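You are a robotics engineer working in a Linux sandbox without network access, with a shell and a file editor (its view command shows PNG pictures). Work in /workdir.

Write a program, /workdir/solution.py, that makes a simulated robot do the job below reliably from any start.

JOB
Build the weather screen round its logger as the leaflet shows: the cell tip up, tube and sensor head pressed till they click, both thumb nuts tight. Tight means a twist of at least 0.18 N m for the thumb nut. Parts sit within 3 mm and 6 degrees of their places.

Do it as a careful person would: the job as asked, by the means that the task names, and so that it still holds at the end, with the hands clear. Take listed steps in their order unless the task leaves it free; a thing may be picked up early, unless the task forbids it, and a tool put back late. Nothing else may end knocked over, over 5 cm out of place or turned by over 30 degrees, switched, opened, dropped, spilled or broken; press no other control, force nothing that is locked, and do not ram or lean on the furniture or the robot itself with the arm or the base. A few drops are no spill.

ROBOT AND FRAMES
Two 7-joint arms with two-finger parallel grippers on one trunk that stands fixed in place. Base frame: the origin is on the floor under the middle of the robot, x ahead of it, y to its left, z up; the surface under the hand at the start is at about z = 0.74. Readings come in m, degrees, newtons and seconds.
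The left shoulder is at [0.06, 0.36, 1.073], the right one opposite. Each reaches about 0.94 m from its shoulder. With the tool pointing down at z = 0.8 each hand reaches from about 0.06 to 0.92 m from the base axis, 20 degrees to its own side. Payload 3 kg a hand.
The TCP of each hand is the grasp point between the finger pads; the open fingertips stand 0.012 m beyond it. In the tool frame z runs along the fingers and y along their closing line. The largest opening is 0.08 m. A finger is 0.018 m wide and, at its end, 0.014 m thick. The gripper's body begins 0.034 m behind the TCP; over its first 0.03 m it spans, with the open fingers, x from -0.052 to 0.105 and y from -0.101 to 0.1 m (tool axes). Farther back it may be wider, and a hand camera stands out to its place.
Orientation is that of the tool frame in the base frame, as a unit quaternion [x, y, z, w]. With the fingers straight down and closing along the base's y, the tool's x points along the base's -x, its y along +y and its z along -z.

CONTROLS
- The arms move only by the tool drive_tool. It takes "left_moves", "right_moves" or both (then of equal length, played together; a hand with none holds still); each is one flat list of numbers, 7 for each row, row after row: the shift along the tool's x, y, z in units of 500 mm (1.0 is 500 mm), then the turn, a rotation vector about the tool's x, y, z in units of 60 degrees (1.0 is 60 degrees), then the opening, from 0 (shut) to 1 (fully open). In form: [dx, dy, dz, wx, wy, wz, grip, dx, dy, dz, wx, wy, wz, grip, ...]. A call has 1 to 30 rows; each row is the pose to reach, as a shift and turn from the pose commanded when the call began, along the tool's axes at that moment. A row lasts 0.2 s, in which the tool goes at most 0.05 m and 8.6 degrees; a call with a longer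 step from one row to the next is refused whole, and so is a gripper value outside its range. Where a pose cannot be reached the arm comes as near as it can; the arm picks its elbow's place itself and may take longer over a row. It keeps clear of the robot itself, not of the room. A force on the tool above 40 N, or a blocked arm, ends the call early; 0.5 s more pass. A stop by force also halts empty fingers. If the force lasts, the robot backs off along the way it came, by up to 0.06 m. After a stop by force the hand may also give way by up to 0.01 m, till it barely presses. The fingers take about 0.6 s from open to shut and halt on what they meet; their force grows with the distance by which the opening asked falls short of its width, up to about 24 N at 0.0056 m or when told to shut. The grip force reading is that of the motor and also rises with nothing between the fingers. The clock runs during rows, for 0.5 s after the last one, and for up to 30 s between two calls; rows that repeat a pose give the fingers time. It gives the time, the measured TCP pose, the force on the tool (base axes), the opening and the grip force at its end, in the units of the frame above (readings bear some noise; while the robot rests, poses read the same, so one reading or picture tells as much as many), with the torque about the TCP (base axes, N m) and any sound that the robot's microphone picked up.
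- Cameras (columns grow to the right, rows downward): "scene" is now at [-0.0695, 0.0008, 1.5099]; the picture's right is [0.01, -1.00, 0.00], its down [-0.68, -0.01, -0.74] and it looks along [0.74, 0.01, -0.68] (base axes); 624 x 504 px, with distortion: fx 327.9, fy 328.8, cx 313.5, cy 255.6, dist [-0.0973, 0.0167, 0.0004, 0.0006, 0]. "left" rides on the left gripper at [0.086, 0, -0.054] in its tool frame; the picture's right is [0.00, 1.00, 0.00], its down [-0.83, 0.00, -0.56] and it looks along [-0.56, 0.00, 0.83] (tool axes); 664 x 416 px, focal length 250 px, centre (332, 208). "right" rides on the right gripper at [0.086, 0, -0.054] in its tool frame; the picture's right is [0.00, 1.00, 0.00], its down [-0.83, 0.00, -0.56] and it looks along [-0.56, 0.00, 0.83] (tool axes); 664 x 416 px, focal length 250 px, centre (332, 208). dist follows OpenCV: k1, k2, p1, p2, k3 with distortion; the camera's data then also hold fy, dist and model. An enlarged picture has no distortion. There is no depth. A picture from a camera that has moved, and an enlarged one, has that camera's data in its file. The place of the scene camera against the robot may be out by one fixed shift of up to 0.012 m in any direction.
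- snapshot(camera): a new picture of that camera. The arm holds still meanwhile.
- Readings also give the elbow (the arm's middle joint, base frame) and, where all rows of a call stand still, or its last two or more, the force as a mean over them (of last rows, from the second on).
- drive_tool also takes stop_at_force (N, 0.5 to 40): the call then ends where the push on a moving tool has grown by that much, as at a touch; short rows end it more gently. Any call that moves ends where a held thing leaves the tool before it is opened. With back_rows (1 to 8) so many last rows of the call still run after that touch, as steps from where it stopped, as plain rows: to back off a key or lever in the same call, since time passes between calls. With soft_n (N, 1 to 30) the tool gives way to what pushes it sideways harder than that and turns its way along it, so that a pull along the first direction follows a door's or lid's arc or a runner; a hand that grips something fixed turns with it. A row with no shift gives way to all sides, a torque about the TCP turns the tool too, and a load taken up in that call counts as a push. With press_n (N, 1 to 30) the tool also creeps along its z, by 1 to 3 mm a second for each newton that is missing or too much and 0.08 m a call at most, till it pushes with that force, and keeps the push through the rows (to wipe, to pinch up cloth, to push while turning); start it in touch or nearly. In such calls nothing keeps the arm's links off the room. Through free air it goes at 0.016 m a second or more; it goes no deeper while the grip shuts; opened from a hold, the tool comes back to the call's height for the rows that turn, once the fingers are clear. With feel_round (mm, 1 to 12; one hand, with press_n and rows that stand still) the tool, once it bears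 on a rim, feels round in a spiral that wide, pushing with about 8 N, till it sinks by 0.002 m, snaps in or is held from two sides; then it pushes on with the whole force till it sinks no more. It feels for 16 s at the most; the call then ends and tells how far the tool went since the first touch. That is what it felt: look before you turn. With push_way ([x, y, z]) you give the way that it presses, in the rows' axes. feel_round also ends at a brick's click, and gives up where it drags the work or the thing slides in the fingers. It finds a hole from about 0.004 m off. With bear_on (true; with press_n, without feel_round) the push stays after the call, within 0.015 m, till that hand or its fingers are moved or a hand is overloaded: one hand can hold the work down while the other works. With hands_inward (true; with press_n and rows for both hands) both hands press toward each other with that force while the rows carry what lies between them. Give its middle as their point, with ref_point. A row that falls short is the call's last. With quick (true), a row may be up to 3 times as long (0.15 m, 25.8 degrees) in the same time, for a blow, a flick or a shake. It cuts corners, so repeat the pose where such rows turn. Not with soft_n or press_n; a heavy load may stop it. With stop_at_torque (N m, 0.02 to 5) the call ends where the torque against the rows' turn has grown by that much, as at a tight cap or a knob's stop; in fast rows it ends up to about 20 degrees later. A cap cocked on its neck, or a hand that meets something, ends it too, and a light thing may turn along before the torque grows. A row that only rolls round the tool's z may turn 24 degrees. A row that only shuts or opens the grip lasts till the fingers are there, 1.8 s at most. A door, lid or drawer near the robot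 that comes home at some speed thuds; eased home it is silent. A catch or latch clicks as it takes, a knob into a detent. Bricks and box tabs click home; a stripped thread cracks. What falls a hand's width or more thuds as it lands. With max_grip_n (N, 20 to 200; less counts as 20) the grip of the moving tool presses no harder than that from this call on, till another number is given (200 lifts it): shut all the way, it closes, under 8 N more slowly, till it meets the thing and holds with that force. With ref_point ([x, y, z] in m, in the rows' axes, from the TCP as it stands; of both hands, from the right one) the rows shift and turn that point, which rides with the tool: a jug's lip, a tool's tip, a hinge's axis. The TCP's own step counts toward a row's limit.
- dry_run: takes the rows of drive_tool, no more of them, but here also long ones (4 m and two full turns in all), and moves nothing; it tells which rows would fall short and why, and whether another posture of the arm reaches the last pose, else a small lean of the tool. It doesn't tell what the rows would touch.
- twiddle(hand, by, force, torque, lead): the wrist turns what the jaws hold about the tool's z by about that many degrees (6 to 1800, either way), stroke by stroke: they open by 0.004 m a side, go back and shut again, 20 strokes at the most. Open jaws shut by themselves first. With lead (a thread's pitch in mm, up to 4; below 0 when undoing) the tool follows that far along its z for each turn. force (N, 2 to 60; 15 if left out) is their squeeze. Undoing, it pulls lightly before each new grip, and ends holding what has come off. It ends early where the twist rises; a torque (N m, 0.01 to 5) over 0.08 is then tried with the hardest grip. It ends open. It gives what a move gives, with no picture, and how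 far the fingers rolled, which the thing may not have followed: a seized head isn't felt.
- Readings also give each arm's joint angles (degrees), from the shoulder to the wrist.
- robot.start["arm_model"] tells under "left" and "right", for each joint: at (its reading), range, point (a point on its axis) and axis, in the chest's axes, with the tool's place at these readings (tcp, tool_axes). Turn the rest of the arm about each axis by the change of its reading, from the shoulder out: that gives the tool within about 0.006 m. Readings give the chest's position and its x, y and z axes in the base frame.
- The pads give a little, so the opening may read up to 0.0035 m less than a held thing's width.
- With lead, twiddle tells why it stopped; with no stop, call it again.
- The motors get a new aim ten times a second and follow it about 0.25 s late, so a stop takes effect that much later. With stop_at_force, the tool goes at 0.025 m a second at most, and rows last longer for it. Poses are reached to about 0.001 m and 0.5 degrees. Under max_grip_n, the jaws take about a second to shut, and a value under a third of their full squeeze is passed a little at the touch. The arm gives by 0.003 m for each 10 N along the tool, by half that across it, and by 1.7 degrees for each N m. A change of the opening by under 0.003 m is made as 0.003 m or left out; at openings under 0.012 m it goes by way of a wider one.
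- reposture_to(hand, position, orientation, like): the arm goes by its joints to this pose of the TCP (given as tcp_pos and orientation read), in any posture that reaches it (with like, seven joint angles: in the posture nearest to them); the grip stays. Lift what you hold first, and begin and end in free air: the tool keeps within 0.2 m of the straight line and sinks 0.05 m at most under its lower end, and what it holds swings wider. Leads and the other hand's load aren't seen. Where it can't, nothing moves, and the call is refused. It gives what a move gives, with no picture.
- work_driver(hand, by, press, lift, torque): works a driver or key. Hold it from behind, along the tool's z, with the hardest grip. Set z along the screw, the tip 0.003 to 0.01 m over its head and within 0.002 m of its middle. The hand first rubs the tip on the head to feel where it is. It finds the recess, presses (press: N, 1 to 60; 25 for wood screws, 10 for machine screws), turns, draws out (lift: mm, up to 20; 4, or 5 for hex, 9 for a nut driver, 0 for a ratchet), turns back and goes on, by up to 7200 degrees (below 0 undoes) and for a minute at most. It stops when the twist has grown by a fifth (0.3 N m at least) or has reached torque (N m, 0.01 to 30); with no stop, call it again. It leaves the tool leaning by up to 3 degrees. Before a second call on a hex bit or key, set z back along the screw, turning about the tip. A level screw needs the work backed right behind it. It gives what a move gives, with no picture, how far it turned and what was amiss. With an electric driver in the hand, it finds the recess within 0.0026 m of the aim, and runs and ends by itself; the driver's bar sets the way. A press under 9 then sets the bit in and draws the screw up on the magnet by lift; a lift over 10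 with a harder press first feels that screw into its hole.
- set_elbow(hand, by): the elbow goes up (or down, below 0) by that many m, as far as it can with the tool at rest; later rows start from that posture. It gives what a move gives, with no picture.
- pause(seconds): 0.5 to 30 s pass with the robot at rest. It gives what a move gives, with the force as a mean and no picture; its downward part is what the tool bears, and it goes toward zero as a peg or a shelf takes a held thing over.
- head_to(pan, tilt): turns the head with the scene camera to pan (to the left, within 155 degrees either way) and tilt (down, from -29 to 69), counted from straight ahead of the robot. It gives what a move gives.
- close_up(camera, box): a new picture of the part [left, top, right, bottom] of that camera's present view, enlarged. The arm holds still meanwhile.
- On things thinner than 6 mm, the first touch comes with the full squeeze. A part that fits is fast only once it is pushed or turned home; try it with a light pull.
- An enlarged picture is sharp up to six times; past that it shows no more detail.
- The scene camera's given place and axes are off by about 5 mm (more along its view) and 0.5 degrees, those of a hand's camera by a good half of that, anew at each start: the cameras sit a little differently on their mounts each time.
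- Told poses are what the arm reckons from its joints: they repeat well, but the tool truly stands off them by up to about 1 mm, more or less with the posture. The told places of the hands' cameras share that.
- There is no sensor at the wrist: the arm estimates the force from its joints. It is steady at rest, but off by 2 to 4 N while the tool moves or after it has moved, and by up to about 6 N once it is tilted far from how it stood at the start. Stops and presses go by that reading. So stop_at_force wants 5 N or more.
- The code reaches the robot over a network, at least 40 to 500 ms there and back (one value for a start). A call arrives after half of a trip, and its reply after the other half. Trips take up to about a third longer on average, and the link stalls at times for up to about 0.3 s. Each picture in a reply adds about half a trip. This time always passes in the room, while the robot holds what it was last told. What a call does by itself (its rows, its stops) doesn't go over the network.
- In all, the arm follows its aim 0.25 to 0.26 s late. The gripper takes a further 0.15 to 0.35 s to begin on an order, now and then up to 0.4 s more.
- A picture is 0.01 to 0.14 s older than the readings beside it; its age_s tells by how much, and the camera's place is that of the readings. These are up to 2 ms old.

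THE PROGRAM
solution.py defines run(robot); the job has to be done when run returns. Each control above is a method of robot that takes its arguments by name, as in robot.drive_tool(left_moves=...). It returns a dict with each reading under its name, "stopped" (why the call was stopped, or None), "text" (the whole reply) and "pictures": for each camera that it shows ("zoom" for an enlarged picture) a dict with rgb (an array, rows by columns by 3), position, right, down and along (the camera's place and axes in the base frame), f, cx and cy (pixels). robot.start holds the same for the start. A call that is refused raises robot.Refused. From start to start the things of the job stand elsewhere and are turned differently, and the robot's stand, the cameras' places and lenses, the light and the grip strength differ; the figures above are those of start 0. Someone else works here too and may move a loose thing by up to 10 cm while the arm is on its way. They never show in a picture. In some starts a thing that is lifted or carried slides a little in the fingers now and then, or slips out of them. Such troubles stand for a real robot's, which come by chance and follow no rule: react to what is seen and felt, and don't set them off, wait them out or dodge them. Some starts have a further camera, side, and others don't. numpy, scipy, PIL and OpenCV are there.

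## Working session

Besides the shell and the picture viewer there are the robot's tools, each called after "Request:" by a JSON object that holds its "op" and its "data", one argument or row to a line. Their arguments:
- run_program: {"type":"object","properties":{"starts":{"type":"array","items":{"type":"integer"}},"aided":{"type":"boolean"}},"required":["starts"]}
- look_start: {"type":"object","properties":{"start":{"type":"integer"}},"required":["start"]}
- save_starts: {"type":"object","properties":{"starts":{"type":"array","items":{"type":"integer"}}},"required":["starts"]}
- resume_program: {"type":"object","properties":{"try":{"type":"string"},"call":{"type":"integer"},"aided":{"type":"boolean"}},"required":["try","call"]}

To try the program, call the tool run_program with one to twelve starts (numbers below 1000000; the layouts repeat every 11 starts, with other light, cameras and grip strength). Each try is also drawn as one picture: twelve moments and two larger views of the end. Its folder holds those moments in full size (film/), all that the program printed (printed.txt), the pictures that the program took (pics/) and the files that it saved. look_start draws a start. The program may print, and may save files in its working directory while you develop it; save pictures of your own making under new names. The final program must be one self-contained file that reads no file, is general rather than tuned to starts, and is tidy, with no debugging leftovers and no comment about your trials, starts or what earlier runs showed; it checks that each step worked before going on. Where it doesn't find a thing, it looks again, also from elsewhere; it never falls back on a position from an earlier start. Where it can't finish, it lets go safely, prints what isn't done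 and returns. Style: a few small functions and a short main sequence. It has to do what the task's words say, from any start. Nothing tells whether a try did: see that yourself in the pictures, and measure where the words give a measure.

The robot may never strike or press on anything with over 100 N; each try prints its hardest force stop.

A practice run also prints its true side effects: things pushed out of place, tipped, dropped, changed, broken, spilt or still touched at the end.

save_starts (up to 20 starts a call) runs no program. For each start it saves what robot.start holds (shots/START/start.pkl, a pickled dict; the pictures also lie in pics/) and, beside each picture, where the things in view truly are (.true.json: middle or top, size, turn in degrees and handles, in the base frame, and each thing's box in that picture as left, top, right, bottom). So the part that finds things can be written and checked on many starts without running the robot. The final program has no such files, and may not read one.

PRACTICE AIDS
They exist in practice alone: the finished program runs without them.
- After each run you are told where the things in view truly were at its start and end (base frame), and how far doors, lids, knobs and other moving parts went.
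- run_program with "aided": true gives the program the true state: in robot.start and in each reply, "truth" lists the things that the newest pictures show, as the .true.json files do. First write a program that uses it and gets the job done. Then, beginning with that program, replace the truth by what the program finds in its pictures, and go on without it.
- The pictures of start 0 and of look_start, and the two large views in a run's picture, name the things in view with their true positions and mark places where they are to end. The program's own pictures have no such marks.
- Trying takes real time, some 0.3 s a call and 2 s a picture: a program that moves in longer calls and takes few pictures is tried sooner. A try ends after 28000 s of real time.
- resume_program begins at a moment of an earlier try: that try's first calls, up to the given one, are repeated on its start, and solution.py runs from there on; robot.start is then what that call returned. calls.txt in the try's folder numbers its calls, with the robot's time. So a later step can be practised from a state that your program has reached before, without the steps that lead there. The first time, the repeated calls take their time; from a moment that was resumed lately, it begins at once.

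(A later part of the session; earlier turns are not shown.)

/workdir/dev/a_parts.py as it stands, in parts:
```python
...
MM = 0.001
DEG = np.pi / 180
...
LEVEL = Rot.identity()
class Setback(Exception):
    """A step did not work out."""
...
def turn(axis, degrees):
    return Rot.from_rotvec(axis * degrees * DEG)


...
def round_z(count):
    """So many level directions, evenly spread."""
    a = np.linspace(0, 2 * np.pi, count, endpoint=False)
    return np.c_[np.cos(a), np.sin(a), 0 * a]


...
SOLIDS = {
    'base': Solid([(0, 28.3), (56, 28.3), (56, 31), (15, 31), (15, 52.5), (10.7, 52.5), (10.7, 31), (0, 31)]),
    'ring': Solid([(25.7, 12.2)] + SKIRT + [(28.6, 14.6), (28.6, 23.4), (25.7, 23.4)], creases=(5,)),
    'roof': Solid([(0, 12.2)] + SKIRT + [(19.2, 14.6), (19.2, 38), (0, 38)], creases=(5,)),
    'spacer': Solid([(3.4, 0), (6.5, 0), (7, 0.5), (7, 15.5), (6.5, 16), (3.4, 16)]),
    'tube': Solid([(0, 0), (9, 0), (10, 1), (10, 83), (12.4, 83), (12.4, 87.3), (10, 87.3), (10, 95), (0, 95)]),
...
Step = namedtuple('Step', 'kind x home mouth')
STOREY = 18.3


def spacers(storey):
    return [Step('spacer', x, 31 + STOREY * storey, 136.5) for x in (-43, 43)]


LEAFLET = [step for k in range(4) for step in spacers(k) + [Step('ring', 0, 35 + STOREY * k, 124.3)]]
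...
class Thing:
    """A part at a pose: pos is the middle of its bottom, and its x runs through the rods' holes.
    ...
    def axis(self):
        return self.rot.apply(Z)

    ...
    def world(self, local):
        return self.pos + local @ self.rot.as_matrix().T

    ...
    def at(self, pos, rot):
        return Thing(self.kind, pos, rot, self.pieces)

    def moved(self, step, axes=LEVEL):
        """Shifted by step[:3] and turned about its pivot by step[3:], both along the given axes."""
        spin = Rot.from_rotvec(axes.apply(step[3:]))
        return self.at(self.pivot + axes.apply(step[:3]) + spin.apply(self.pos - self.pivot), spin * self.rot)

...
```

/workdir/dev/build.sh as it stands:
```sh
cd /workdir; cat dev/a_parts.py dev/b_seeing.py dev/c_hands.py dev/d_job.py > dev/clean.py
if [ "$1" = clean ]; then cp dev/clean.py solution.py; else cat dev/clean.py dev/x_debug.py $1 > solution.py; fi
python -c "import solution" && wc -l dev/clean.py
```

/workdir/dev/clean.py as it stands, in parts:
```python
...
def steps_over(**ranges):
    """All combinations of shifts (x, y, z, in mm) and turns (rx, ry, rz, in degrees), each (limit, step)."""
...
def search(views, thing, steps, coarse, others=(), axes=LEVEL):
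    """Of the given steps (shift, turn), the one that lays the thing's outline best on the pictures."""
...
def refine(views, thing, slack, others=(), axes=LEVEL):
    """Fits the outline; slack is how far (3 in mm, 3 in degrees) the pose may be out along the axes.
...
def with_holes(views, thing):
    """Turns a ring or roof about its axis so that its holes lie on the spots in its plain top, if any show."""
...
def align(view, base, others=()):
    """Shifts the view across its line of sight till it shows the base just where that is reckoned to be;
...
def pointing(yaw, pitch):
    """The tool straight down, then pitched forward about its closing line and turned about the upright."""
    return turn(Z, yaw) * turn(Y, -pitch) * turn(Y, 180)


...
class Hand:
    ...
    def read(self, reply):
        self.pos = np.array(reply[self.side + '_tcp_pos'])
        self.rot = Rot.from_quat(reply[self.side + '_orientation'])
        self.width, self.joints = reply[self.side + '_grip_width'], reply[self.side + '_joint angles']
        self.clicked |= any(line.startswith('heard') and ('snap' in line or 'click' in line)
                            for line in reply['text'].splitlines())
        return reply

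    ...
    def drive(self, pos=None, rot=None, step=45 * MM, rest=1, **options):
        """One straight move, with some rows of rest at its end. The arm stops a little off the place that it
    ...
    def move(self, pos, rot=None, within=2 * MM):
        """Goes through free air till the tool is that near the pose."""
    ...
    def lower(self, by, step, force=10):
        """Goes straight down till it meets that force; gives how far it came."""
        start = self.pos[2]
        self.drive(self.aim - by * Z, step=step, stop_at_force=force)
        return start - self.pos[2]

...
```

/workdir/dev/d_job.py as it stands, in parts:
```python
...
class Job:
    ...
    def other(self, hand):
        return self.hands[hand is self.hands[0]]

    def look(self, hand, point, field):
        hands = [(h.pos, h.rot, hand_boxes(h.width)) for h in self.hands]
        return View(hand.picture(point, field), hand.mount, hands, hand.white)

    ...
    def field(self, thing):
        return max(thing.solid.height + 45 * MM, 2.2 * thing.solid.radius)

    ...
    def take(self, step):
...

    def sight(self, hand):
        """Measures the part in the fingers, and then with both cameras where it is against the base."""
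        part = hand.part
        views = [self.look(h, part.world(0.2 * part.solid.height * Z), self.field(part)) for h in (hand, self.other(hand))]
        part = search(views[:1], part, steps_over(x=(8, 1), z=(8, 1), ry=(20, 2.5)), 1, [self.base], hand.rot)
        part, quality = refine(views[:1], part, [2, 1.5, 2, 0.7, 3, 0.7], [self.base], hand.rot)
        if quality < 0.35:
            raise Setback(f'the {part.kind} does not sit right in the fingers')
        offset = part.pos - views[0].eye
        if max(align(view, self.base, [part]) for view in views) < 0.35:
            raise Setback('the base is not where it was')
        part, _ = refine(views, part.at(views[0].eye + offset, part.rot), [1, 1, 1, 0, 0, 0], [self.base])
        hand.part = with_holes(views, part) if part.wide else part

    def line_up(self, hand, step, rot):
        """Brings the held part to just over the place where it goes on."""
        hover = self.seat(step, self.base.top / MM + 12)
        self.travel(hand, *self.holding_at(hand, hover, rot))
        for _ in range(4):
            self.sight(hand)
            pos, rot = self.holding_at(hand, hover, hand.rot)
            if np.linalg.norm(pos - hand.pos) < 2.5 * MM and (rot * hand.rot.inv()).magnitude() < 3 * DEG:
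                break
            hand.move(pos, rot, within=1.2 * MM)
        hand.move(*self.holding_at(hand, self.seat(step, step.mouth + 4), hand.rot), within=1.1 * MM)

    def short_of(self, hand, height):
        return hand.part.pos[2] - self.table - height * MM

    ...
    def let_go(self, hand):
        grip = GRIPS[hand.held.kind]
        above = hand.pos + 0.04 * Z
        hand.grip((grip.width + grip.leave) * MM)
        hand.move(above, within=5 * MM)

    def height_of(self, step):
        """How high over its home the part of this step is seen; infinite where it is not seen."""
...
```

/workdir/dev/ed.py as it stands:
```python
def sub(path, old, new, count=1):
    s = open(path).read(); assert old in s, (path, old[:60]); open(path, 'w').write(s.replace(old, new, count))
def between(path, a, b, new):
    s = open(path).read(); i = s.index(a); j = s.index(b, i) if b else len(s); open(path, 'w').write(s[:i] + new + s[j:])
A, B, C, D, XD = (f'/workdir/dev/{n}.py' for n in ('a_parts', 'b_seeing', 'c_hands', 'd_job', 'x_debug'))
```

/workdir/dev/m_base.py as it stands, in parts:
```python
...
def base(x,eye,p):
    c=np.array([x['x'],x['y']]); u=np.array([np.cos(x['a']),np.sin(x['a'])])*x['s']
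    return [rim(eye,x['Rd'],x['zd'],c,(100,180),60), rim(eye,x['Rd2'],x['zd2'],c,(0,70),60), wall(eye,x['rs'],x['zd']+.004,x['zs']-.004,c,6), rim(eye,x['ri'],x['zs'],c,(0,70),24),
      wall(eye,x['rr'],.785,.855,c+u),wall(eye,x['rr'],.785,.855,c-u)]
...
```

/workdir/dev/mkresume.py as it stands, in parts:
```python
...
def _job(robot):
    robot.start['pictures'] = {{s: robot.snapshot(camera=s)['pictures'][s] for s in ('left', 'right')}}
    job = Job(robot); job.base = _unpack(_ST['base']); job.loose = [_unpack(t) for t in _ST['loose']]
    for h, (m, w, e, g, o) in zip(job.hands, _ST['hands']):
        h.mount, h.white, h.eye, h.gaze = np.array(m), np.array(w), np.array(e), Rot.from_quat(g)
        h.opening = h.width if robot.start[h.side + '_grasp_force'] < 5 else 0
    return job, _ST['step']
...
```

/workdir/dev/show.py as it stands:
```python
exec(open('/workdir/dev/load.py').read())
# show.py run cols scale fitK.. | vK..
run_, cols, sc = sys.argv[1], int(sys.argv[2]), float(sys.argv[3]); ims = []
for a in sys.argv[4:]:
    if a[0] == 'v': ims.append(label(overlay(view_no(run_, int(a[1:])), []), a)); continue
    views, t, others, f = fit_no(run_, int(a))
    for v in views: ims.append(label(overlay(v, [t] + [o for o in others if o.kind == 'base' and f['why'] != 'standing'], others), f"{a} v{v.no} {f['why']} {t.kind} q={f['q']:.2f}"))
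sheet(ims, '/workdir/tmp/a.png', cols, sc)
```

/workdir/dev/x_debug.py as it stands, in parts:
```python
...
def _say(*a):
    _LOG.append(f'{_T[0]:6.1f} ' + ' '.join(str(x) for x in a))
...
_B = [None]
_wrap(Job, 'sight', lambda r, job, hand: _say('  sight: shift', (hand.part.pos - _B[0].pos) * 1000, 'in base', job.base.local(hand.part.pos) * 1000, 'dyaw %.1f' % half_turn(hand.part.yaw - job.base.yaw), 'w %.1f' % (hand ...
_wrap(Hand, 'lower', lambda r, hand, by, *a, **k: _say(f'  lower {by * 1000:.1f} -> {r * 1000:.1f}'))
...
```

```bash
cd /workdir && cat > /tmp/e.py <<'EOF'
exec(open('/workdir/dev/ed.py').read())
sub(A, '''    def moved(self, step, axes=LEVEL):
''', '''    def posts(self, *places):
        """Only its slim pieces at these places (mm) along its x."""
        slim = [(solid, at) for solid, at in self.pieces if solid.radius < 0.02 and round(at[0] / MM) in places]
        return Thing(self.kind, self.pos, self.rot, slim)

    def moved(self, step, axes=LEVEL):
''')
between(D, "    def sight(self, hand):", "    def line_up(", '''    def sight(self, hand, step):
        """Measures the part in the fingers, and then with both cameras where it is against what it goes onto."""
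        part = hand.part
        views = [self.look(h, part.world(0.2 * part.solid.height * Z), self.field(part)) for h in (hand, self.other(hand))]
        part = search(views[:1], part, steps_over(x=(8, 1), z=(8, 1), ry=(20, 2.5)), 1, [self.base], hand.rot)
        part, quality = refine(views[:1], part, [2, 1.5, 2, 0.7, 3, 0.7], [self.base], hand.rot)
        if quality < 0.35:
            raise Setback(f'the {part.kind} does not sit right in the fingers')
        offset = part.pos - views[0].eye
        if max(align(view, self.base, [part]) for view in views) < 0.35:
            raise Setback('the base is not where it was')
        for view in views:
            align(view, self.base.posts(*(RODS if part.wide else [step.x])), [self.base, part])
        part, _ = refine(views, part.at(views[0].eye + offset, part.rot), [1, 1, 1, 0, 0, 0], [self.base])
        hand.part = with_holes(views, part) if part.wide else part

''')
sub(D, "self.sight(hand)", "self.sight(hand, step)")
sub(A, "STOREY = 18.3\n", "STOREY, RODS = 18.3, (-43, 43)\n")
sub(A, "for x in (-43, 43)]", "for x in RODS]", 5)
sub(XD, "lambda r, job, hand: _say('  sight: shift'", "lambda r, job, hand, step: _say('  sight: shift'")
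sub(XD, "lambda job, hand: _B.__setitem__", "lambda job, hand, step: _B.__setitem__")
EOF
python /tmp/e.py && cat > dev/r1.py <<'EOF'
def _run(robot):
    job, k = _job(robot)
    step = LEAFLET[0]
    hand, rot = job.take(step)
    seat = job.seat(step, step.mouth)
    def err(): return (hand.part.pos - seat.pos) * 1000
    def F(r): return np.array(r[hand.side + '_ft_force'])
    for yaw in (72, 0):
        job.line_up(hand, step, pointing(yaw, 15))
        print('yaw', yaw, 'lined up', err())
        out = []
        for k in range(8):
            r = hand.drive(hand.aim - 3 * MM * Z, step=1.5 * MM, stop_at_force=17)
            out.append(f'{err()}{F(r)}{"S" if r["stopped"] else ""}')
        print(' '.join(out))
        hand.move(hand.pos + (15 * MM - job.short_of(hand, step.mouth)) * Z)
        for off in ([0, 1.2, 0], [1.2, 0, 0], [0, -2.2, 0], [-2.2, 0, 0]):
            job.line_up(hand, step, hand.rot)
            hand.move(hand.pos + turn(Z, yaw).apply(off) * MM, within=0.6 * MM)
            e0 = err()
            hand.lower(job.short_of(hand, step.mouth - 5), 1.5 * MM)
            e1 = err()
            if e1[2] > -3.5:
                t0 = _T[0]
                r = hand.drive(rest=3, press_n=12, feel_round=3, push_way=hand.rot.inv().apply(-Z).tolist())
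                print(off, e0, e1, 'felt', err(), F(r), '%.1fs' % (_T[0] - t0), r['stopped'], [l for l in r['text'].split('\n') if not l.startswith(('left_', 'right_', 'chest', 'head pan', 't:', 'left joints', 'right joints'))])
            else: print(off, e0, e1)
            hand.move(hand.pos + (15 * MM - job.short_of(hand, step.mouth)) * Z)
EOF
python dev/mkresume.py 020_start52 40 dev/r1.py
```

```text
953 dev/clean.py
state of call 40 step 0
```

Request:
{"op": "resume_program", "data": {
  "try": "020_start52",
  "call": 40
}}

```text
start 52: the program ran to its end; ended at 224 s after 109 calls; force stops 0; side effects: screen spacer is still touched; picture: runs/021_start52/film.png
truly, at the start (base frame, m): screen base middle [0.743, -0.029, 0.808], turned -89.0 degrees; louvre ring middle [0.645, 0.143, 0.752], turned -78.0 degrees; louvre ring middle [0.689, 0.346, 0.752], turned -91.0 degrees; louvre ring middle [0.84, 0.16, 0.752], turned -90.0 degrees; louvre ring middle [0.912, 0.319, 0.752], turned -80.0 degrees; screen roof middle [0.818, -0.226, 0.759], turned -60.0 degrees; spacer middle [0.627, -0.169, 0.757], turned -91.0 degrees; spacer middle [0.626, -0.219, 0.757], turned -91.0 degrees; spacer middle [0.626, -0.269, 0.757], turned -91.0 degrees; spacer middle [0.625, -0.319, 0.757], turned -91.0 degrees; spacer middle [0.625, -0.369, 0.757], turned -91.0 degrees; spacer middle [0.677, -0.17, 0.757], turned -91.0 degrees; spacer middle [0.676, -0.22, 0.757], turned -91.0 degrees; spacer middle [0.676, -0.27, 0.757], turned -91.0 degrees; spacer middle [0.675, -0.32, 0.757], turned -91.0 degrees; spacer middle [0.675, -0.37, 0.757], turned -91.0 degrees
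truly, at the end (base frame, m): screen base middle [0.741, -0.027, 0.808], turned -88.0 degrees; louvre ring middle [0.645, 0.143, 0.752], turned -78.0 degrees; louvre ring middle [0.689, 0.346, 0.752], turned -91.0 degrees; louvre ring middle [0.84, 0.16, 0.752], turned -90.0 degrees; louvre ring middle [0.912, 0.319, 0.752], turned -80.0 degrees; screen roof middle [0.818, -0.226, 0.759], turned -60.0 degrees; spacer middle [0.627, -0.169, 0.757], turned -91.0 degrees; spacer middle [0.626, -0.219, 0.757], turned -91.0 degrees; spacer middle [0.738, 0.015, 0.898], turned -91.0 degrees; spacer middle [0.676, -0.22, 0.757], turned -91.0 degrees; thumb nut middle [0.89, -0.393, 0.767], turned -104.0 degrees; spacer board middle [0.651, -0.27, 0.747], turned -91.0 degrees; leaflet middle [1.121, -0.071, 0.873], turned -91.0 degrees
9] [-0.6  0.4 -4.2]
[1.2, 0, 0] [0.8 1.1 4.2] [0.7 1.3 1.6] felt [ -1.9   1.4 -15.1] [1.5 0.5 2. ] 4.5s stopped in row 4 (right hand): it sank and bears again, or is held from two sides; the commanded pose is now the measured one ['the right tool went since the first touch: [-0.0031, -0.0004, -0.0167]', 'stopped in row 4 (right hand): it sank and bears again, or is held from two sides; the commanded pose is now the measured one']
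[0, -2.2, 0] [ 2.7 -0.6  4.5] [ 3.1 -0.3  1.9] felt [ -1.7   1.6 -11. ] [0.8 0.5 1.9] 7.2s stopped in row 4 (right hand): it sank and bears again, or is held from two sides; the commanded pose is now the measured one ['the right tool went since the first touch: [-0.0052, 0.0015, -0.0131]', 'stopped in row 4 (right hand): it sank and bears again, or is held from two sides; the commanded pose is now the measured one']
[-2.2, 0, 0] [-0.4 -2.   3.8] [ 0.1 -2.1  2.4] felt [ -2.4   1.6 -50.9] [1.5 0.4 2. ] 8.6s stopped in row 4 (right hand): it sank and bears again, or is held from two sides; the commanded pose is now the measured one ['the right tool went since the first touch: [-0.0032, 0.0029, -0.053]', 'stopped in row 4 (right hand): it sank and bears again, or is held from two sides; the commanded pose is now the measured one']
yaw 0 lined up [ 0.1 -0.1  4.7]
[ 0.1 -0.1  1.2][1.3 0.  0.9] [-0.   0.  -2.3][1.3 0.1 1.2] [ 0.2 -0.2 -5. ][1.2 0.1 1.1] [-0.   0.1 -7.4][0.7 0.8 1.2] [ -0.    0.1 -10.9][1.5 0.5 1. ] [ -0.2   0.4 -14.3][1.4 0.4 1. ] [ -0.3   0.8 -16.4][-3.1 -0.5  2. ] [ -0.3   0.9 -19.7][-2.6  0.4  1.8]
[0, 1.2, 0] [0.2 0.6 3.9] [ 0.1  0.7 -4.5]
[1.2, 0, 0] [ 0.9 -0.3  4.4] [ 0.7 -0.1 -1.3] felt [  0.4   0.3 -51.8] [1.8 0.3 0.6] 4.8s stopped in row 4 (right hand): it sank and bears again, or is held from two sides; the commanded pose is now the measured one ['the right tool went since the first touch: [-0.001, 0.0004, -0.0506]', 'stopped in row 4 (right hand): it sank and bears again, or is held from two sides; the commanded pose is now the measured one']
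[0, -2.2, 0] [-0.1 -1.9  3.7] [-0.  -0.8 -1.4] felt [ -0.5  -0.2 -52.1] [0.8 1.1 2.2] 4.1s stopped in row 4 (right hand): it sank and bears again, or is held from two sides; the commanded pose is now the measured one ['the right tool went since the first touch: [-0.0004, 0.0008, -0.0505]', 'stopped in row 4 (right hand): it sank and bears again, or is held from two sides; the commanded pose is now the measured one']
[-2.2, 0, 0] [-1.4  0.2  4. ] [-0.7 -0.  -5.2]
cpu 3 []
```

```bash
cd /workdir && head -5 runs/021_start52/printed.txt | cut -c1-500; grep "sight: shift\|align" runs/021_start52/log.txt | cut -c1-130 | head -50
```

```text
yaw 72 lined up [ 0.3 -0.1  3.8]
[-0.  -0.   1.1][1.  1.  0.4] [ 0.3  0.2 -2.3][0.8 1.  1. ] [-0.   0.1 -6.1][1.7 1.  0.9] [-0.3  0.2 -7.8][0.9 0.8 1. ] [  0.2   0.2 -11.4][0.5 0.3 0.8] [  0.1   0.4 -13.1][ 0.1 -0.1  2.8] [  0.1   0.5 -13.4][-1.9 -1.4  7.5] [  0.4   0.1 -14. ][-0.9 -1.6 11. ]
[0, 1.2, 0] [-1.1  0.9  3.9] [-0.6  0.4 -4.2]
[1.2, 0, 0] [0.8 1.1 4.2] [0.7 1.3 1.6] felt [ -1.9   1.4 -15.1] [1.5 0.5 2. ] 4.5s stopped in row 4 (right hand): it sank and bears again, or is held from two sides; the commanded pose is now the measured one ['the right tool went since the first touch: [-0.0031, -0.0004, -0.0167]', 'stopped in row 4 (right hand): it sank and bears again, or is held from two sides; the commanded pose is now the measured one']
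[0, -2.2, 0] [ 2.7 -0.6  4.5] [ 3.1 -0.3  1.9] felt [ -1.7   1.6 -11. ] [0.8 0.5 1.9] 7.2s stopped in row 4 (right hand): it sank and bears again, or is held from two sides; the commanded pose is now the measured one ['the right tool went since the first touch: [-0.0052, 0.0015, -0.0131]', 'stopped in row 4 (right hand): it sank and bears again, or is held from two sides; the commanded pose is now the measured one']
  89.3   fit2 v[1] align q=0.97 base [742.4 -28.4 740. ] tilt [0. 0.] yaw -89.1
  89.3   fit3 v[2] align q=0.92 base [742.4 -28.7 739.6] tilt [0. 0.] yaw -89.1
  89.3   fit4 v[1] align q=0.97 base [742.4 -28.7 739.5] tilt [0. 0.] yaw -89.1
  89.3   fit5 v[2] align q=0.91 base [742.4 -28.7 739.5] tilt [0. 0.] yaw -89.1
  89.3   sight: shift [ 0.5  1.7 -0.5] in base [-44.6   0.6 148. ] dyaw -19.0 w 12.3
  91.3   fit8 v[3] align q=0.92 base [742.5 -28.5 739.9] tilt [0. 0.] yaw -89.1
  91.3   fit9 v[4] align q=0.91 base [742.3 -28.7 739.7] tilt [0. 0.] yaw -89.1
  91.3   fit10 v[3] align q=0.92 base [742.4 -28.7 739.6] tilt [0. 0.] yaw -89.1
  91.3   fit11 v[4] align q=0.93 base [742.4 -28.7 739.5] tilt [0. 0.] yaw -89.1
  91.3   sight: shift [ 0.1  0.1 -0.2] in base [-42.7   0.1 148.5] dyaw -19.0 w 12.3
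 108.9   fit14 v[5] align q=0.92 base [741.  -28.1 739.8] tilt [0. 0.] yaw -89.1
 108.9   fit15 v[6] align q=0.59 base [742.3 -29.  739.5] tilt [0. 0.] yaw -89.1
 108.9   fit16 v[5] align q=0.92 base [742.4 -28.7 739.6] tilt [0. 0.] yaw -89.1
 108.9   fit17 v[6] align q=0.91 base [742.  -28.9 739. ] tilt [0. 0.] yaw -89.1
 108.9   sight: shift [ 1.3 -0.4  0.3] in base [-42.4   1.2 148.6] dyaw -19.0 w 12.3
 116.9   fit20 v[7] align q=0.28 base [742.6 -29.8 738.2] tilt [0. 0.] yaw -89.1
 116.9   fit21 v[8] align q=0.63 base [742.1 -28.6 739. ] tilt [0. 0.] yaw -89.1
 116.9   fit22 v[7] align q=0.31 base [742.4 -28.7 739.6] tilt [0. 0.] yaw -89.1
 116.9   fit23 v[8] align q=0.96 base [741.9 -29.3 739.5] tilt [0. 0.] yaw -89.1
 116.9   sight: shift [-1.6  1.3  1.5] in base [-44.   -1.8 149.8] dyaw -19.1 w 12.3
 130.7   fit26 v[9] align q=0.30 base [742.5 -29.6 738.3] tilt [0. 0.] yaw -89.1
 130.7   fit27 v[10] align q=0.60 base [742.1 -28.6 738.9] tilt [0. 0.] yaw -89.1
 130.7   fit28 v[9] align q=0.34 base [742.4 -28.7 739.5] tilt [0. 0.] yaw -89.1
 130.7   fit29 v[10] align q=0.96 base [741.9 -29.3 739.5] tilt [0. 0.] yaw -89.1
 130.7   sight: shift [0.3 0.4 0.1] in base [-43.4  -0.3 148.1] dyaw -18.9 w 12.3
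 146.1   fit32 v[11] align q=0.30 base [742.5 -29.5 738.4] tilt [0. 0.] yaw -89.1
 146.1   fit33 v[12] align q=0.66 base [742.1 -28.6 738.9] tilt [0. 0.] yaw -89.1
 146.1   fit34 v[11] align q=0.26 base [741.9 -28.8 739.2] tilt [0. 0.] yaw -89.1
 146.1   fit35 v[12] align q=0.98 base [741.9 -29.3 739.5] tilt [0. 0.] yaw -89.1
 146.1   sight: shift [ 0.4 -0.1  0.1] in base [-42.8   0.3 148.6] dyaw -18.9 w 12.3
 167.1   fit38 v[13] align q=0.86 base [741.5 -27.8 738.2] tilt [0. 0.] yaw -89.1
 167.1   fit39 v[14] align q=0.55 base [742.1 -28.5 738.6] tilt [0. 0.] yaw -89.1
 167.1   fit40 v[13] align q=0.91 base [742.4 -28.7 739.6] tilt [0. 0.] yaw -89.1
 167.1   fit41 v[14] align q=1.00 base [741.4 -29.7 739.3] tilt [0. 0.] yaw -89.1
 167.1   sight: shift [ 0.8 -0.6 -1.1] in base [-42.1   0.9 147.1] dyaw 88.7 w 12.3
 183.5   fit44 v[15] align q=0.86 base [741.7 -27.7 738.4] tilt [0. 0.] yaw -89.1
 183.5   fit45 v[16] align q=0.55 base [742.4 -28.9 739.8] tilt [0. 0.] yaw -89.1
 183.5   fit46 v[15] align q=0.91 base [742.4 -28.7 739.6] tilt [0. 0.] yaw -89.1
 183.5   fit47 v[16] align q=0.96 base [741.1 -29.2 738.1] tilt [0. 0.] yaw -89.1
 183.5   sight: shift [-0.1 -0.3 -0.3] in base [-42.5   0.4 148.3] dyaw 88.7 w 12.3
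 191.4   fit50 v[17] align q=0.91 base [741.8 -27.7 738.6] tilt [0. 0.] yaw -89.1
 191.4   fit51 v[18] align q=0.55 base [742.5 -28.8 739.7] tilt [0. 0.] yaw -89.1
 191.4   fit52 v[17] align q=0.97 base [742.4 -28.7 739.6] tilt [0. 0.] yaw -89.1
 191.4   fit53 v[18] align q=0.98 base [741.2 -29.2 738.2] tilt [0. 0.] yaw -89.1
 191.4   sight: shift [0.1 0.1 0.2] in base [-43.6   0.4 148.8] dyaw 88.8 w 12.3
 204.5   fit56 v[19] align q=0.94 base [741.9 -27.5 738.7] tilt [0. 0.] yaw -89.1
 204.5   fit57 v[20] align q=0.62 base [742.3 -28.3 738.5] tilt [0. 0.] yaw -89.1
 204.5   fit58 v[19] align q=1.00 base [742.4 -28.7 739.6] tilt [0. 0.] yaw -89.1
 204.5   fit59 v[20] align q=1.00 base [741.8 -29.4 739.5] tilt [0. 0.] yaw -89.1
 204.5   sight: shift [-0.6 -0.3 -0.5] in base [-43.   -0.1 148.3] dyaw 88.4 w 12.3
```

```bash
cd /workdir && cat > dev/r1.py <<'EOF'
def _run(robot):
    job, k = _job(robot)
    step = LEAFLET[0]
    hand, rot = job.take(step)
    def err(): return (hand.part.pos - job.seat(step, step.mouth).pos) * 1000
    def F(r): return np.array(r[hand.side + '_ft_force'])
    def wiggle(radius, force, n=8, laps=1):
        down = hand.rot.inv().apply(-Z)
        pts = [radius * MM * v for v in round_z(n)] * laps + [0 * Z]
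        rows = [[*hand.rot.inv().apply(p) / 0.5, 0, 0, 0, 0] for p in pts]
        r = hand.read(robot.drive_tool(right_moves=np.ravel(rows).tolist(), press_n=force, push_way=down.tolist())); hand.aim = hand.pos
        return r
    for trial, (yaw, off, how) in enumerate([(72, [0, 0, 0], 'look'), (72, [0, 0, 0], 'feel'), (72, [0, .6, 0], 'w1'), (72, [0, -.6, 0], 'w1'), (72, [.6, 0, 0], 'w1'), (72, [-.6, 0, 0], 'w1'),
                                 (0, [0, .8, 0], 'w1'), (0, [0, -.8, 0], 'w1'), (0, [.8, 0, 0], 'w1'), (0, [-.8, 0, 0], 'w1')]):
        job.line_up(hand, step, pointing(yaw, 15))
        hand.lower(job.short_of(hand, step.mouth - 5), 1.5 * MM, force=15)
        e0 = err()
        if e0[2] < -3.5:
            hand.drive(hand.aim + turn(Z, yaw).apply(off) * MM - 3 * MM * Z)
            e1 = err()
            hand.lower(job.short_of(hand, step.mouth - 24), 1.5 * MM, force=8)
            e2 = err(); msg = ''
            if e2[2] > -20:
                if how == 'look':
                    keep = hand.held; job.sight(hand, step); msg = f'seen {err()} tilt {hand.part.axis[:2] / DEG}'; hand.held = keep
                elif how == 'feel':
                    r = hand.drive(rest=3, press_n=10, feel_round=2, push_way=hand.rot.inv().apply(-Z).tolist()); msg = f'felt {err()} {r["stopped"][:70]}'
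                else:
                    r = wiggle(1.2, 5); msg = f'wiggled {err()} {F(r)}'
            print(yaw, off, how, e0, e1, e2, msg)
        else: print(yaw, off, 'missed', e0)
        hand.drive(hand.aim + (15 * MM - job.short_of(hand, step.mouth)) * Z, step=8 * MM)
EOF
python dev/mkresume.py 020_start52 40 dev/r1.py
```

```text
953 dev/clean.py
state of call 40 step 0
```

Request:
{"op": "resume_program", "data": {
  "try": "020_start52",
  "call": 40
}}

```text
start 52: the program ran to its end; ended at 202 s after 111 calls; force stops 0; side effects: screen spacer is still touched; picture: runs/022_start52/film.png
truly, at the start (base frame, m): screen base middle [0.743, -0.029, 0.808], turned -89.0 degrees; louvre ring middle [0.645, 0.143, 0.752], turned -78.0 degrees; louvre ring middle [0.689, 0.346, 0.752], turned -91.0 degrees; louvre ring middle [0.84, 0.16, 0.752], turned -90.0 degrees; louvre ring middle [0.912, 0.319, 0.752], turned -80.0 degrees; screen roof middle [0.818, -0.226, 0.759], turned -60.0 degrees; spacer middle [0.627, -0.169, 0.757], turned -91.0 degrees; spacer middle [0.626, -0.219, 0.757], turned -91.0 degrees; spacer middle [0.626, -0.269, 0.757], turned -91.0 degrees; spacer middle [0.625, -0.319, 0.757], turned -91.0 degrees; spacer middle [0.625, -0.369, 0.757], turned -91.0 degrees; spacer middle [0.677, -0.17, 0.757], turned -91.0 degrees; spacer middle [0.676, -0.22, 0.757], turned -91.0 degrees; spacer middle [0.676, -0.27, 0.757], turned -91.0 degrees; spacer middle [0.675, -0.32, 0.757], turned -91.0 degrees; spacer middle [0.675, -0.37, 0.757], turned -91.0 degrees
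truly, at the end (base frame, m): screen base middle [0.741, -0.028, 0.808], turned -90.0 degrees; louvre ring middle [0.645, 0.143, 0.752], turned -78.0 degrees; louvre ring middle [0.689, 0.346, 0.752], turned -91.0 degrees; louvre ring middle [0.84, 0.16, 0.752], turned -90.0 degrees; louvre ring middle [0.912, 0.319, 0.752], turned -80.0 degrees; screen roof middle [0.818, -0.226, 0.759], turned -60.0 degrees; spacer middle [0.758, 0.017, 0.898], turned -90.0 degrees; leaflet middle [1.121, -0.071, 0.873], turned -91.0 degrees
72 [0, 0, 0] look [-0.4  0.6 -5.4] [-0.4  0.4 -8. ] [ -0.1   0.3 -13.1] seen [ -0.1  -0.3 -13.1] tilt [-0.5 -0.1]
72 [0, 0, 0] feel [ 0.1  0.  -5.4] [-0.  -0.1 -8.4] [ -0.1  -0.2 -13.5] felt [ -0.7   0.6 -16.4] stopped in row 4 (right hand): it sank and bears again, or is held fro
72 [0, 0.6, 0] w1 [ 0.4  0.  -5.1] [-0.2  0.2 -8.1] [  0.   -0.  -12.1] wiggled [  0.1   0.  -12.2] [-0.5 -1.7  5. ]
72 [0, -0.6, 0] w1 [-0.6  1.6 -4.6] [-0.8  1.7 -6.6] [ -1.3   1.6 -10.1] wiggled [ -0.7   1.6 -10.2] [-5.2  2.1  5.1]
72 [0.6, 0, 0] missed [0.5 0.5 1.4]
72 [-0.6, 0, 0] w1 [ 0.1 -0.4 -5.9] [ 0.1 -0.5 -8.1] [ -0.   -0.5 -24.3] 
0 [0, 0.8, 0] w1 [ 0.   0.3 -4.3] [-0.1  0.1 -7.9] [ -0.1   0.8 -23.8] 
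obot))
    ~~~~^^^^^^^^^^^^^^^^^^
  File "solution.py", line 1060, in _run
    job.line_up(hand, step, pointing(yaw, 15))
    ~~~~~~~~~~~^^^^^^^^^^^^^^^^^^^^^^^^^^^^^^^
  File "solution.py", line 788, in line_up
    self.sight(hand, step)
    ~~~~~~~~~~^^^^^^^^^^^^
  File "solution.py", line 968, in g
    r = f(*a, **k)
  File "solution.py", line 774, in sight
    raise Setback(f'the {part.kind} does not sit right in the fingers')
<run_path>.Setback: the spacer does not sit right in the fingers

cpu 6 ['SETBACK the spacer does not sit right in the fingers call 151']
```

```bash
cd /workdir && grep -n "sight q" runs/022_start52/log.txt | sed -n '5,8p' | cut -c1-120; ls runs/022_start52/film; python dev/show.py 022_start52 2 1 18
```

```text
22:  93.6   fit13 v[5] sight q=0.76 spacer [742.4  15.2 888.2] tilt [ 0.1 -0.5] yaw 72.2
27:  93.6   fit18 v[5, 6] sight q=0.67 spacer [742.5  14.9 887.6] tilt [ 0.1 -0.5] yaw 72.2
32: 101.3   fit19 v[7] sight q=0.86 spacer [741.3  14.3 863.5] tilt [-0.5 -0.1] yaw 72.2
37: 101.3   fit24 v[7, 8] sight q=0.84 spacer [741.7  14.  863. ] tilt [-0.5 -0.1] yaw 72.2
00_63s.png
01_75s.png
02_81s.png
03_94s.png
04_105s.png
05_121s.png
06_128s.png
07_144s.png
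08_160s.png
09_179s.png
10_188s.png
11_202s.png
```

View /workdir/tmp/a.png

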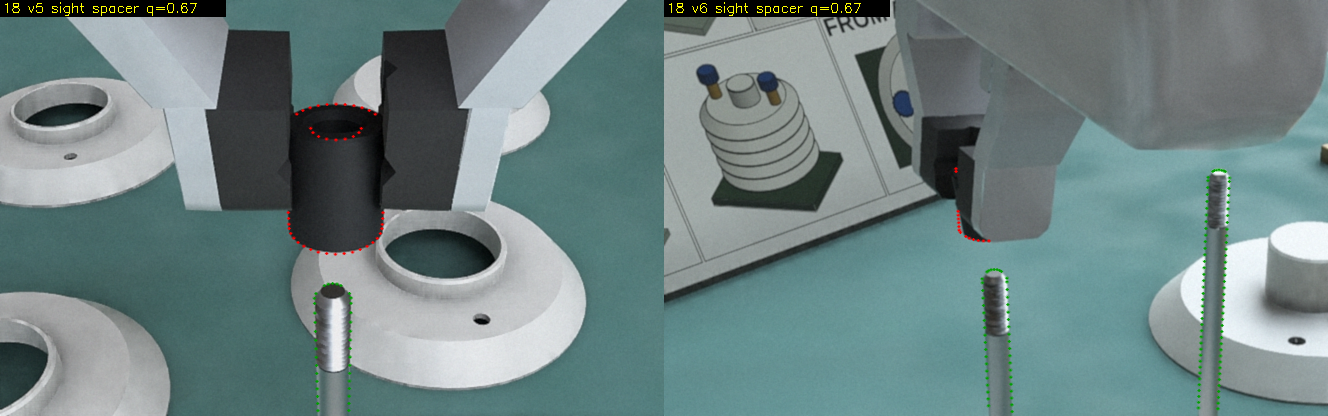

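```bash
cd /workdir && python dev/show.py 022_start52 2 1 24 && python - <<'EOF'
import cv2
a = cv2.imread('/workdir/tmp/a.png'); b = cv2.imread('/workdir/runs/022_start52/film/04_105s.png'); print(b.shape)
b = cv2.resize(b, (a.shape[1], int(b.shape[0]*a.shape[1]/b.shape[1])))
import numpy as np
cv2.imwrite('/workdir/tmp/a.png', np.vstack([a,b]))
EOF
```

```text
(400, 640, 3)
```

View /workdir/tmp/a.png

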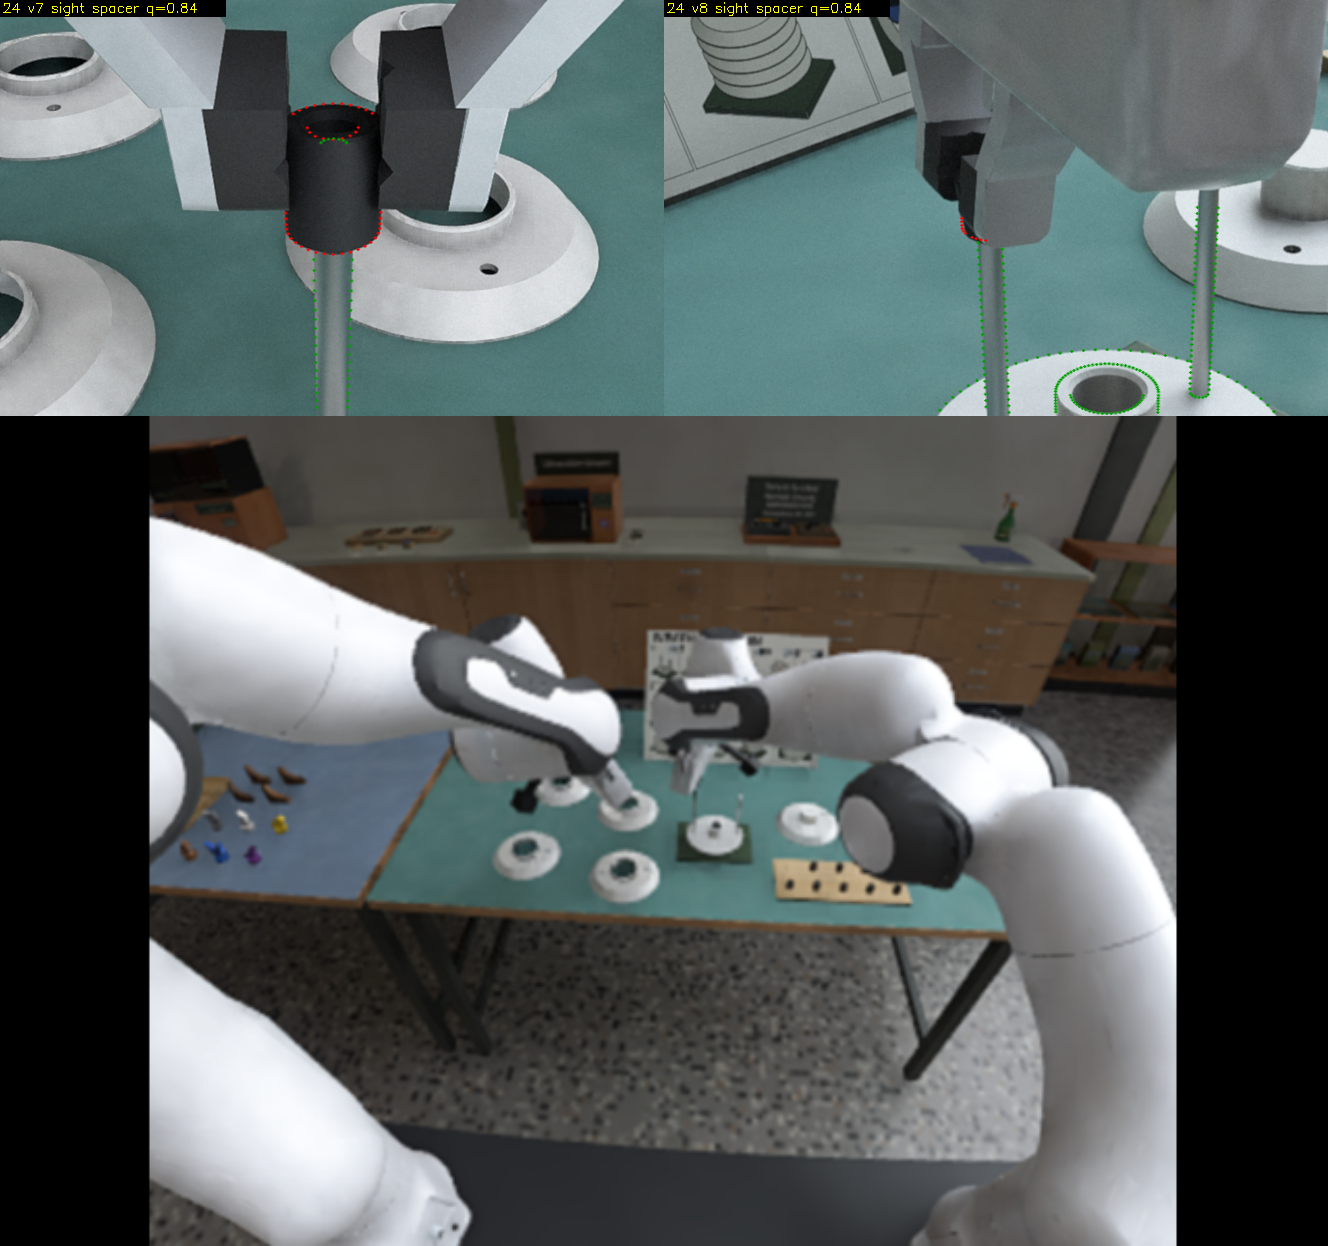

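```bash
cd /workdir && cat > dev/r1.py <<'EOF'
def _run(robot):
    job, k = _job(robot)
    for n, (i, yaw, off) in enumerate([(0, 72, [0, 0, 0]), (1, -72, [0, 0, 0]), (3, 72, [.7, 0, 0]), (4, 0, [1.2, 0, 0]), (6, 0, [-1.2, 0, 0]), (7, 0, [0, 1.2, 0]), (9, 40, [0, 0, 0])]):
        step = LEAFLET[i]._replace(home=31 + 16 * (n // 2))
        hand, rot = job.take(step)
        def err(): return (hand.part.pos - job.seat(step, step.mouth).pos) * 1000
        job.line_up(hand, step, pointing(yaw, 15))
        hand.lower(job.short_of(hand, step.mouth - 5), 1.5 * MM, force=15)
        e0 = err()
        hand.drive(hand.aim + turn(Z, yaw).apply(off) * MM - 3 * MM * Z)
        out = []
        for _ in range(7):
            r = hand.drive(hand.aim - 2 * MM * Z, rest=2)
            f = np.array(r['right_ft_force']); out.append(f"{err()}F{f}T{np.array(r['right_ft_torque']) * 100}")
            if f[2] > 7: break
        print(yaw, off, e0, ' '.join(out[:1] + out[-3:]))
        job.let_go(hand)
        print('   home?', job.height_of(step))
        job.base.pieces.append((SOLIDS[step.kind], np.array([step.x, 0, step.home]) * MM))
EOF
python dev/mkresume.py 020_start52 40 dev/r1.py
```

```text
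953 dev/clean.py
state of call 40 step 0
```

Request:
{"op": "resume_program", "data": {
  "try": "020_start52",
  "call": 40
}}

```text
start 52: the program ran to its end; ended at 309 s after 185 calls; force stops 0; side effects: none; picture: runs/023_start52/film.png
truly, at the start (base frame, m): screen base middle [0.743, -0.029, 0.808], turned -89.0 degrees; louvre ring middle [0.645, 0.143, 0.752], turned -78.0 degrees; louvre ring middle [0.689, 0.346, 0.752], turned -91.0 degrees; louvre ring middle [0.84, 0.16, 0.752], turned -90.0 degrees; louvre ring middle [0.912, 0.319, 0.752], turned -80.0 degrees; screen roof middle [0.818, -0.226, 0.759], turned -60.0 degrees; spacer middle [0.627, -0.169, 0.757], turned -91.0 degrees; spacer middle [0.626, -0.219, 0.757], turned -91.0 degrees; spacer middle [0.626, -0.269, 0.757], turned -91.0 degrees; spacer middle [0.625, -0.319, 0.757], turned -91.0 degrees; spacer middle [0.625, -0.369, 0.757], turned -91.0 degrees; spacer middle [0.677, -0.17, 0.757], turned -91.0 degrees; spacer middle [0.676, -0.22, 0.757], turned -91.0 degrees; spacer middle [0.676, -0.27, 0.757], turned -91.0 degrees; spacer middle [0.675, -0.32, 0.757], turned -91.0 degrees; spacer middle [0.675, -0.37, 0.757], turned -91.0 degrees
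truly, at the end (base frame, m): screen base middle [0.743, -0.029, 0.808], turned -89.0 degrees; louvre ring middle [0.645, 0.143, 0.752], turned -78.0 degrees; louvre ring middle [0.689, 0.346, 0.752], turned -91.0 degrees; louvre ring middle [0.84, 0.16, 0.752], turned -90.0 degrees; louvre ring middle [0.912, 0.319, 0.752], turned -80.0 degrees; screen roof middle [0.818, -0.226, 0.759], turned -60.0 degrees; spacer middle [0.744, -0.072, 0.779], turned -163.0 degrees; spacer middle [0.744, -0.072, 0.795], turned -107.0 degrees; spacer middle [0.743, -0.072, 0.811], turned -105.0 degrees; spacer middle [0.625, -0.319, 0.757], turned -91.0 degrees; spacer middle [0.625, -0.369, 0.757], turned -91.0 degrees; spacer middle [0.742, 0.014, 0.779], turned -26.0 degrees; spacer middle [0.743, 0.014, 0.795], turned -16.0 degrees; spacer middle [0.742, 0.014, 0.811], turned -90.0 degrees; spacer middle [0.742, 0.014, 0.827], turned -47.0 degrees; spacer board middle [0.651, -0.27, 0.747], turned -91.0 degrees
72 [0, 0, 0] [ 0.2  0.3 -4.7] [  0.2   0.4 -10.1]F[1.3 0.4 1.1]T[-12.  25.  -5.] [  0.3   0.2 -13. ]F[0.6 0.5 3.3]T[-19.  22.  -1.] [  0.3   0.2 -13.1]F[-0.7 -0.2  6.5]T[-20.  21.  -1.] [  0.4   0.2 -13.3]F[-1.6 -0.6  7.9]T[-14.  20.   0.]
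   home? -0.0005617068413320547
-72 [0, 0, 0] [ 0.4  0.2 -5.3] [  0.2   0.1 -10.2]F[1.1 0.4 1.3]T[-4. 23. -7.] [  0.4  -0.  -18.1]F[ 0.7 -0.2  0.9]T[-5. 28. -9.] [  0.1   0.1 -20.1]F[ 1.3 -0.1  0.8]T[-12.  39. -13.] [  0.3   0.2 -22. ]F[ 1.7 -0.3  1.2]T[ 6. 34. -2.]
   home? 0.00015934504393433357
72 [0.7, 0, 0] [ 0.   0.  -5.3] [  0.    0.  -10.7]F[1.7 0.2 2. ]T[-12.  25.  -6.] [  0.1  -0.2 -12.7]F[ 1.1 -0.8  2.4]T[-21.  15.  -9.] [  0.2  -0.2 -12.8]F[-0.7 -3.   5.3]T[-18.  16.  -8.] [  0.2  -0.2 -12.9]F[-2.1 -4.   8.3]T[-17.  17.  -9.]
   home? -0.0006966495828620856
0 [1.2, 0, 0] [ 0.3  0.1 -4.9] [ 0.6  0.4 -8.9]F[-3.7  0.6  2.6]T[-27.  29.  -3.] [  0.2   0.5 -17.2]F[-2.7  0.3  3.5]T[-26.  41. -21.] [  0.3   0.6 -19.2]F[-3.3 -0.1  3.3]T[-22.  30. -10.] [  0.2   0.5 -21.1]F[-3.3  0.   3.2]T[-13.  23. -10.]
   home? 0.00023887389264054537
0 [-1.2, 0, 0] [ 0.2  0.6 -5. ] [ -0.4   0.4 -10.5]F[1.2 0.5 2.1]T[ -7.  35. -14.] [ -0.4   0.2 -18.9]F[ 0.9 -0.3  1.8]T[-19.  42. -15.] [ -0.3   0.4 -19.7]F[ 0.9 -0.5  1.9]T[ -4.  29. -15.] [ -0.4   0.3 -22.3]F[1.3 0.  2.2]T[-25.  43.  -7.]
   home? -0.000762779582054951
0 [0, 1.2, 0] [ 0.6 -0.  -4.8] [  0.2   0.9 -10. ]F[ 2.   0.4 -0.1]T[-24.  33. -17.] [  0.3   0.6 -18.1]F[ 1.3  0.2 -0.1]T[-10.  29.  -3.] [  0.4   0.7 -20. ]F[ 1.4 -0.1  0.5]T[-4. 33. -8.] [  0.3   0.6 -22. ]F[ 1.4 -0.1  0.6]T[ -9.  33. -12.]
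   home? 7.198417372134003e-05
40 [0, 0, 0] [ 0.3  0.2 -4.8] [ 0.4  0.1 -9.6]F[0.8 1.  1. ]T[-27.  20.   2.] [  0.3   0.3 -17.8]F[1.5 0.7 1.7]T[-35.  18.  -2.] [  0.2   0.1 -20.3]F[1.5 1.  1.2]T[-32.  20.  -2.] [  0.2   0.3 -22.2]F[1.4 1.3 1.2]T[-27.  36. -19.]
   home? -0.0005675781407674663
cpu 5 []
```

```bash
cd /workdir && awk '/STEP 11 /{c++} c==2' runs/020_start44/log.txt | head -30 | cut -c1-150; python dev/show.py 020_start44 2 1 219 223
```

```text
 746.5 STEP 11 Step(kind='ring', x=0, home=89.9, mouth=124.3) call 515 q3 [19, 2]
 746.5  plan ring [673.5 380.4 740.3] tilt [0. 0.] yaw 72.6 ('left', '(-48,15)', '(-15,15)')
 751.6   fit208 v[143] standing q=0.77 ring [671.8 380.6 741.7] tilt [0. 0.] yaw 72.6
 754.9   lower 12.2 -> 12.0
 764.2   fit209 v[144] sight q=0.70 ring [762.5 -24.3 890.5] tilt [-0.2  0.1] yaw 105.6
 764.2   fit210 v[144] align q=0.88 base [762.3 -23.6 740.6] tilt [0. 0.] yaw -74.5
 764.2   fit211 v[145] align q=0.58 base [762.7 -23.1 742.3] tilt [0. 0.] yaw -74.5
 764.2   fit212 v[144, 145] sight q=0.47 ring [762.9 -24.6 890.5] tilt [-0.2  0.1] yaw 105.6
 764.2   sight: shift [ 0.5 -1.1 -0. ] in base [  1.    0.1 149.6] dyaw -2.6 w 55.1
 768.5   lower 8.5 -> 4.4
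 772.2   fit213 v[146] sight q=0.73 ring [762.1 -23.4 889.9] tilt [-0.2  0.1] yaw 105.4
 772.2   fit214 v[146] align q=0.85 base [762.2 -23.8 740.4] tilt [0. 0.] yaw -74.5
 772.2   fit215 v[147] align q=0.57 base [762.7 -23.  742.3] tilt [0. 0.] yaw -74.5
 772.2   fit216 v[146, 147] sight q=0.47 ring [762.6 -23.5 890.1] tilt [-0.2  0.1] yaw 105.4
 772.2   sight: shift [-0.1 -0.1  0.3] in base [ -0.1   0.2 149.3] dyaw -1.2 w 54.7
 776.6   lower 8.6 -> 3.3
 780.4   fit217 v[148] sight q=0.73 ring [762.5 -23.5 888.7] tilt [0.  0.1] yaw 105.8
 780.4   fit218 v[148] align q=0.85 base [762.2 -23.7 740.3] tilt [0. 0.] yaw -74.5
 780.4   fit219 v[149] align q=0.59 base [762.6 -23.  742.2] tilt [0. 0.] yaw -74.5
 780.4   fit220 v[148, 149] sight q=0.48 ring [762.9 -23.5 889. ] tilt [0.  0.1] yaw 105.8
 780.4   sight: shift [ 0.1  0.4 -0.1] in base [  0.    0.5 148.2] dyaw 0.9 w 54.7
 784.8    #543 left [762.2 -22.2 895.5] w 55.1 F [0.5, 0.2, 1.0] ["stopped in row 7 (left hand): the force on the tool changed by as much as was asked
 784.8   lower 8.9 -> 3.8
 787.3   fit221 v[150] sight q=0.73 ring [762.2 -24.5 889.1] tilt [0.1 0.1] yaw 105.4
 787.3   fit222 v[150] align q=0.76 base [762.3 -23.9 740.6] tilt [0. 0.] yaw -74.5
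 787.3   fit223 v[151] align q=0.58 base [762.7 -23.1 742.2] tilt [0. 0.] yaw -74.5
 787.3   fit224 v[150, 151] sight q=0.45 ring [762.6 -24.4 889.1] tilt [0.1 0.1] yaw 105.4
 787.3   sight: shift [-0.1 -0.1 -0. ] in base [  0.8  -0.1 148.3] dyaw -0.1 w 55.1
 791.8   lower 9.3 -> 4.4
 794.3 SETBACK the ring did not go on call 551
```

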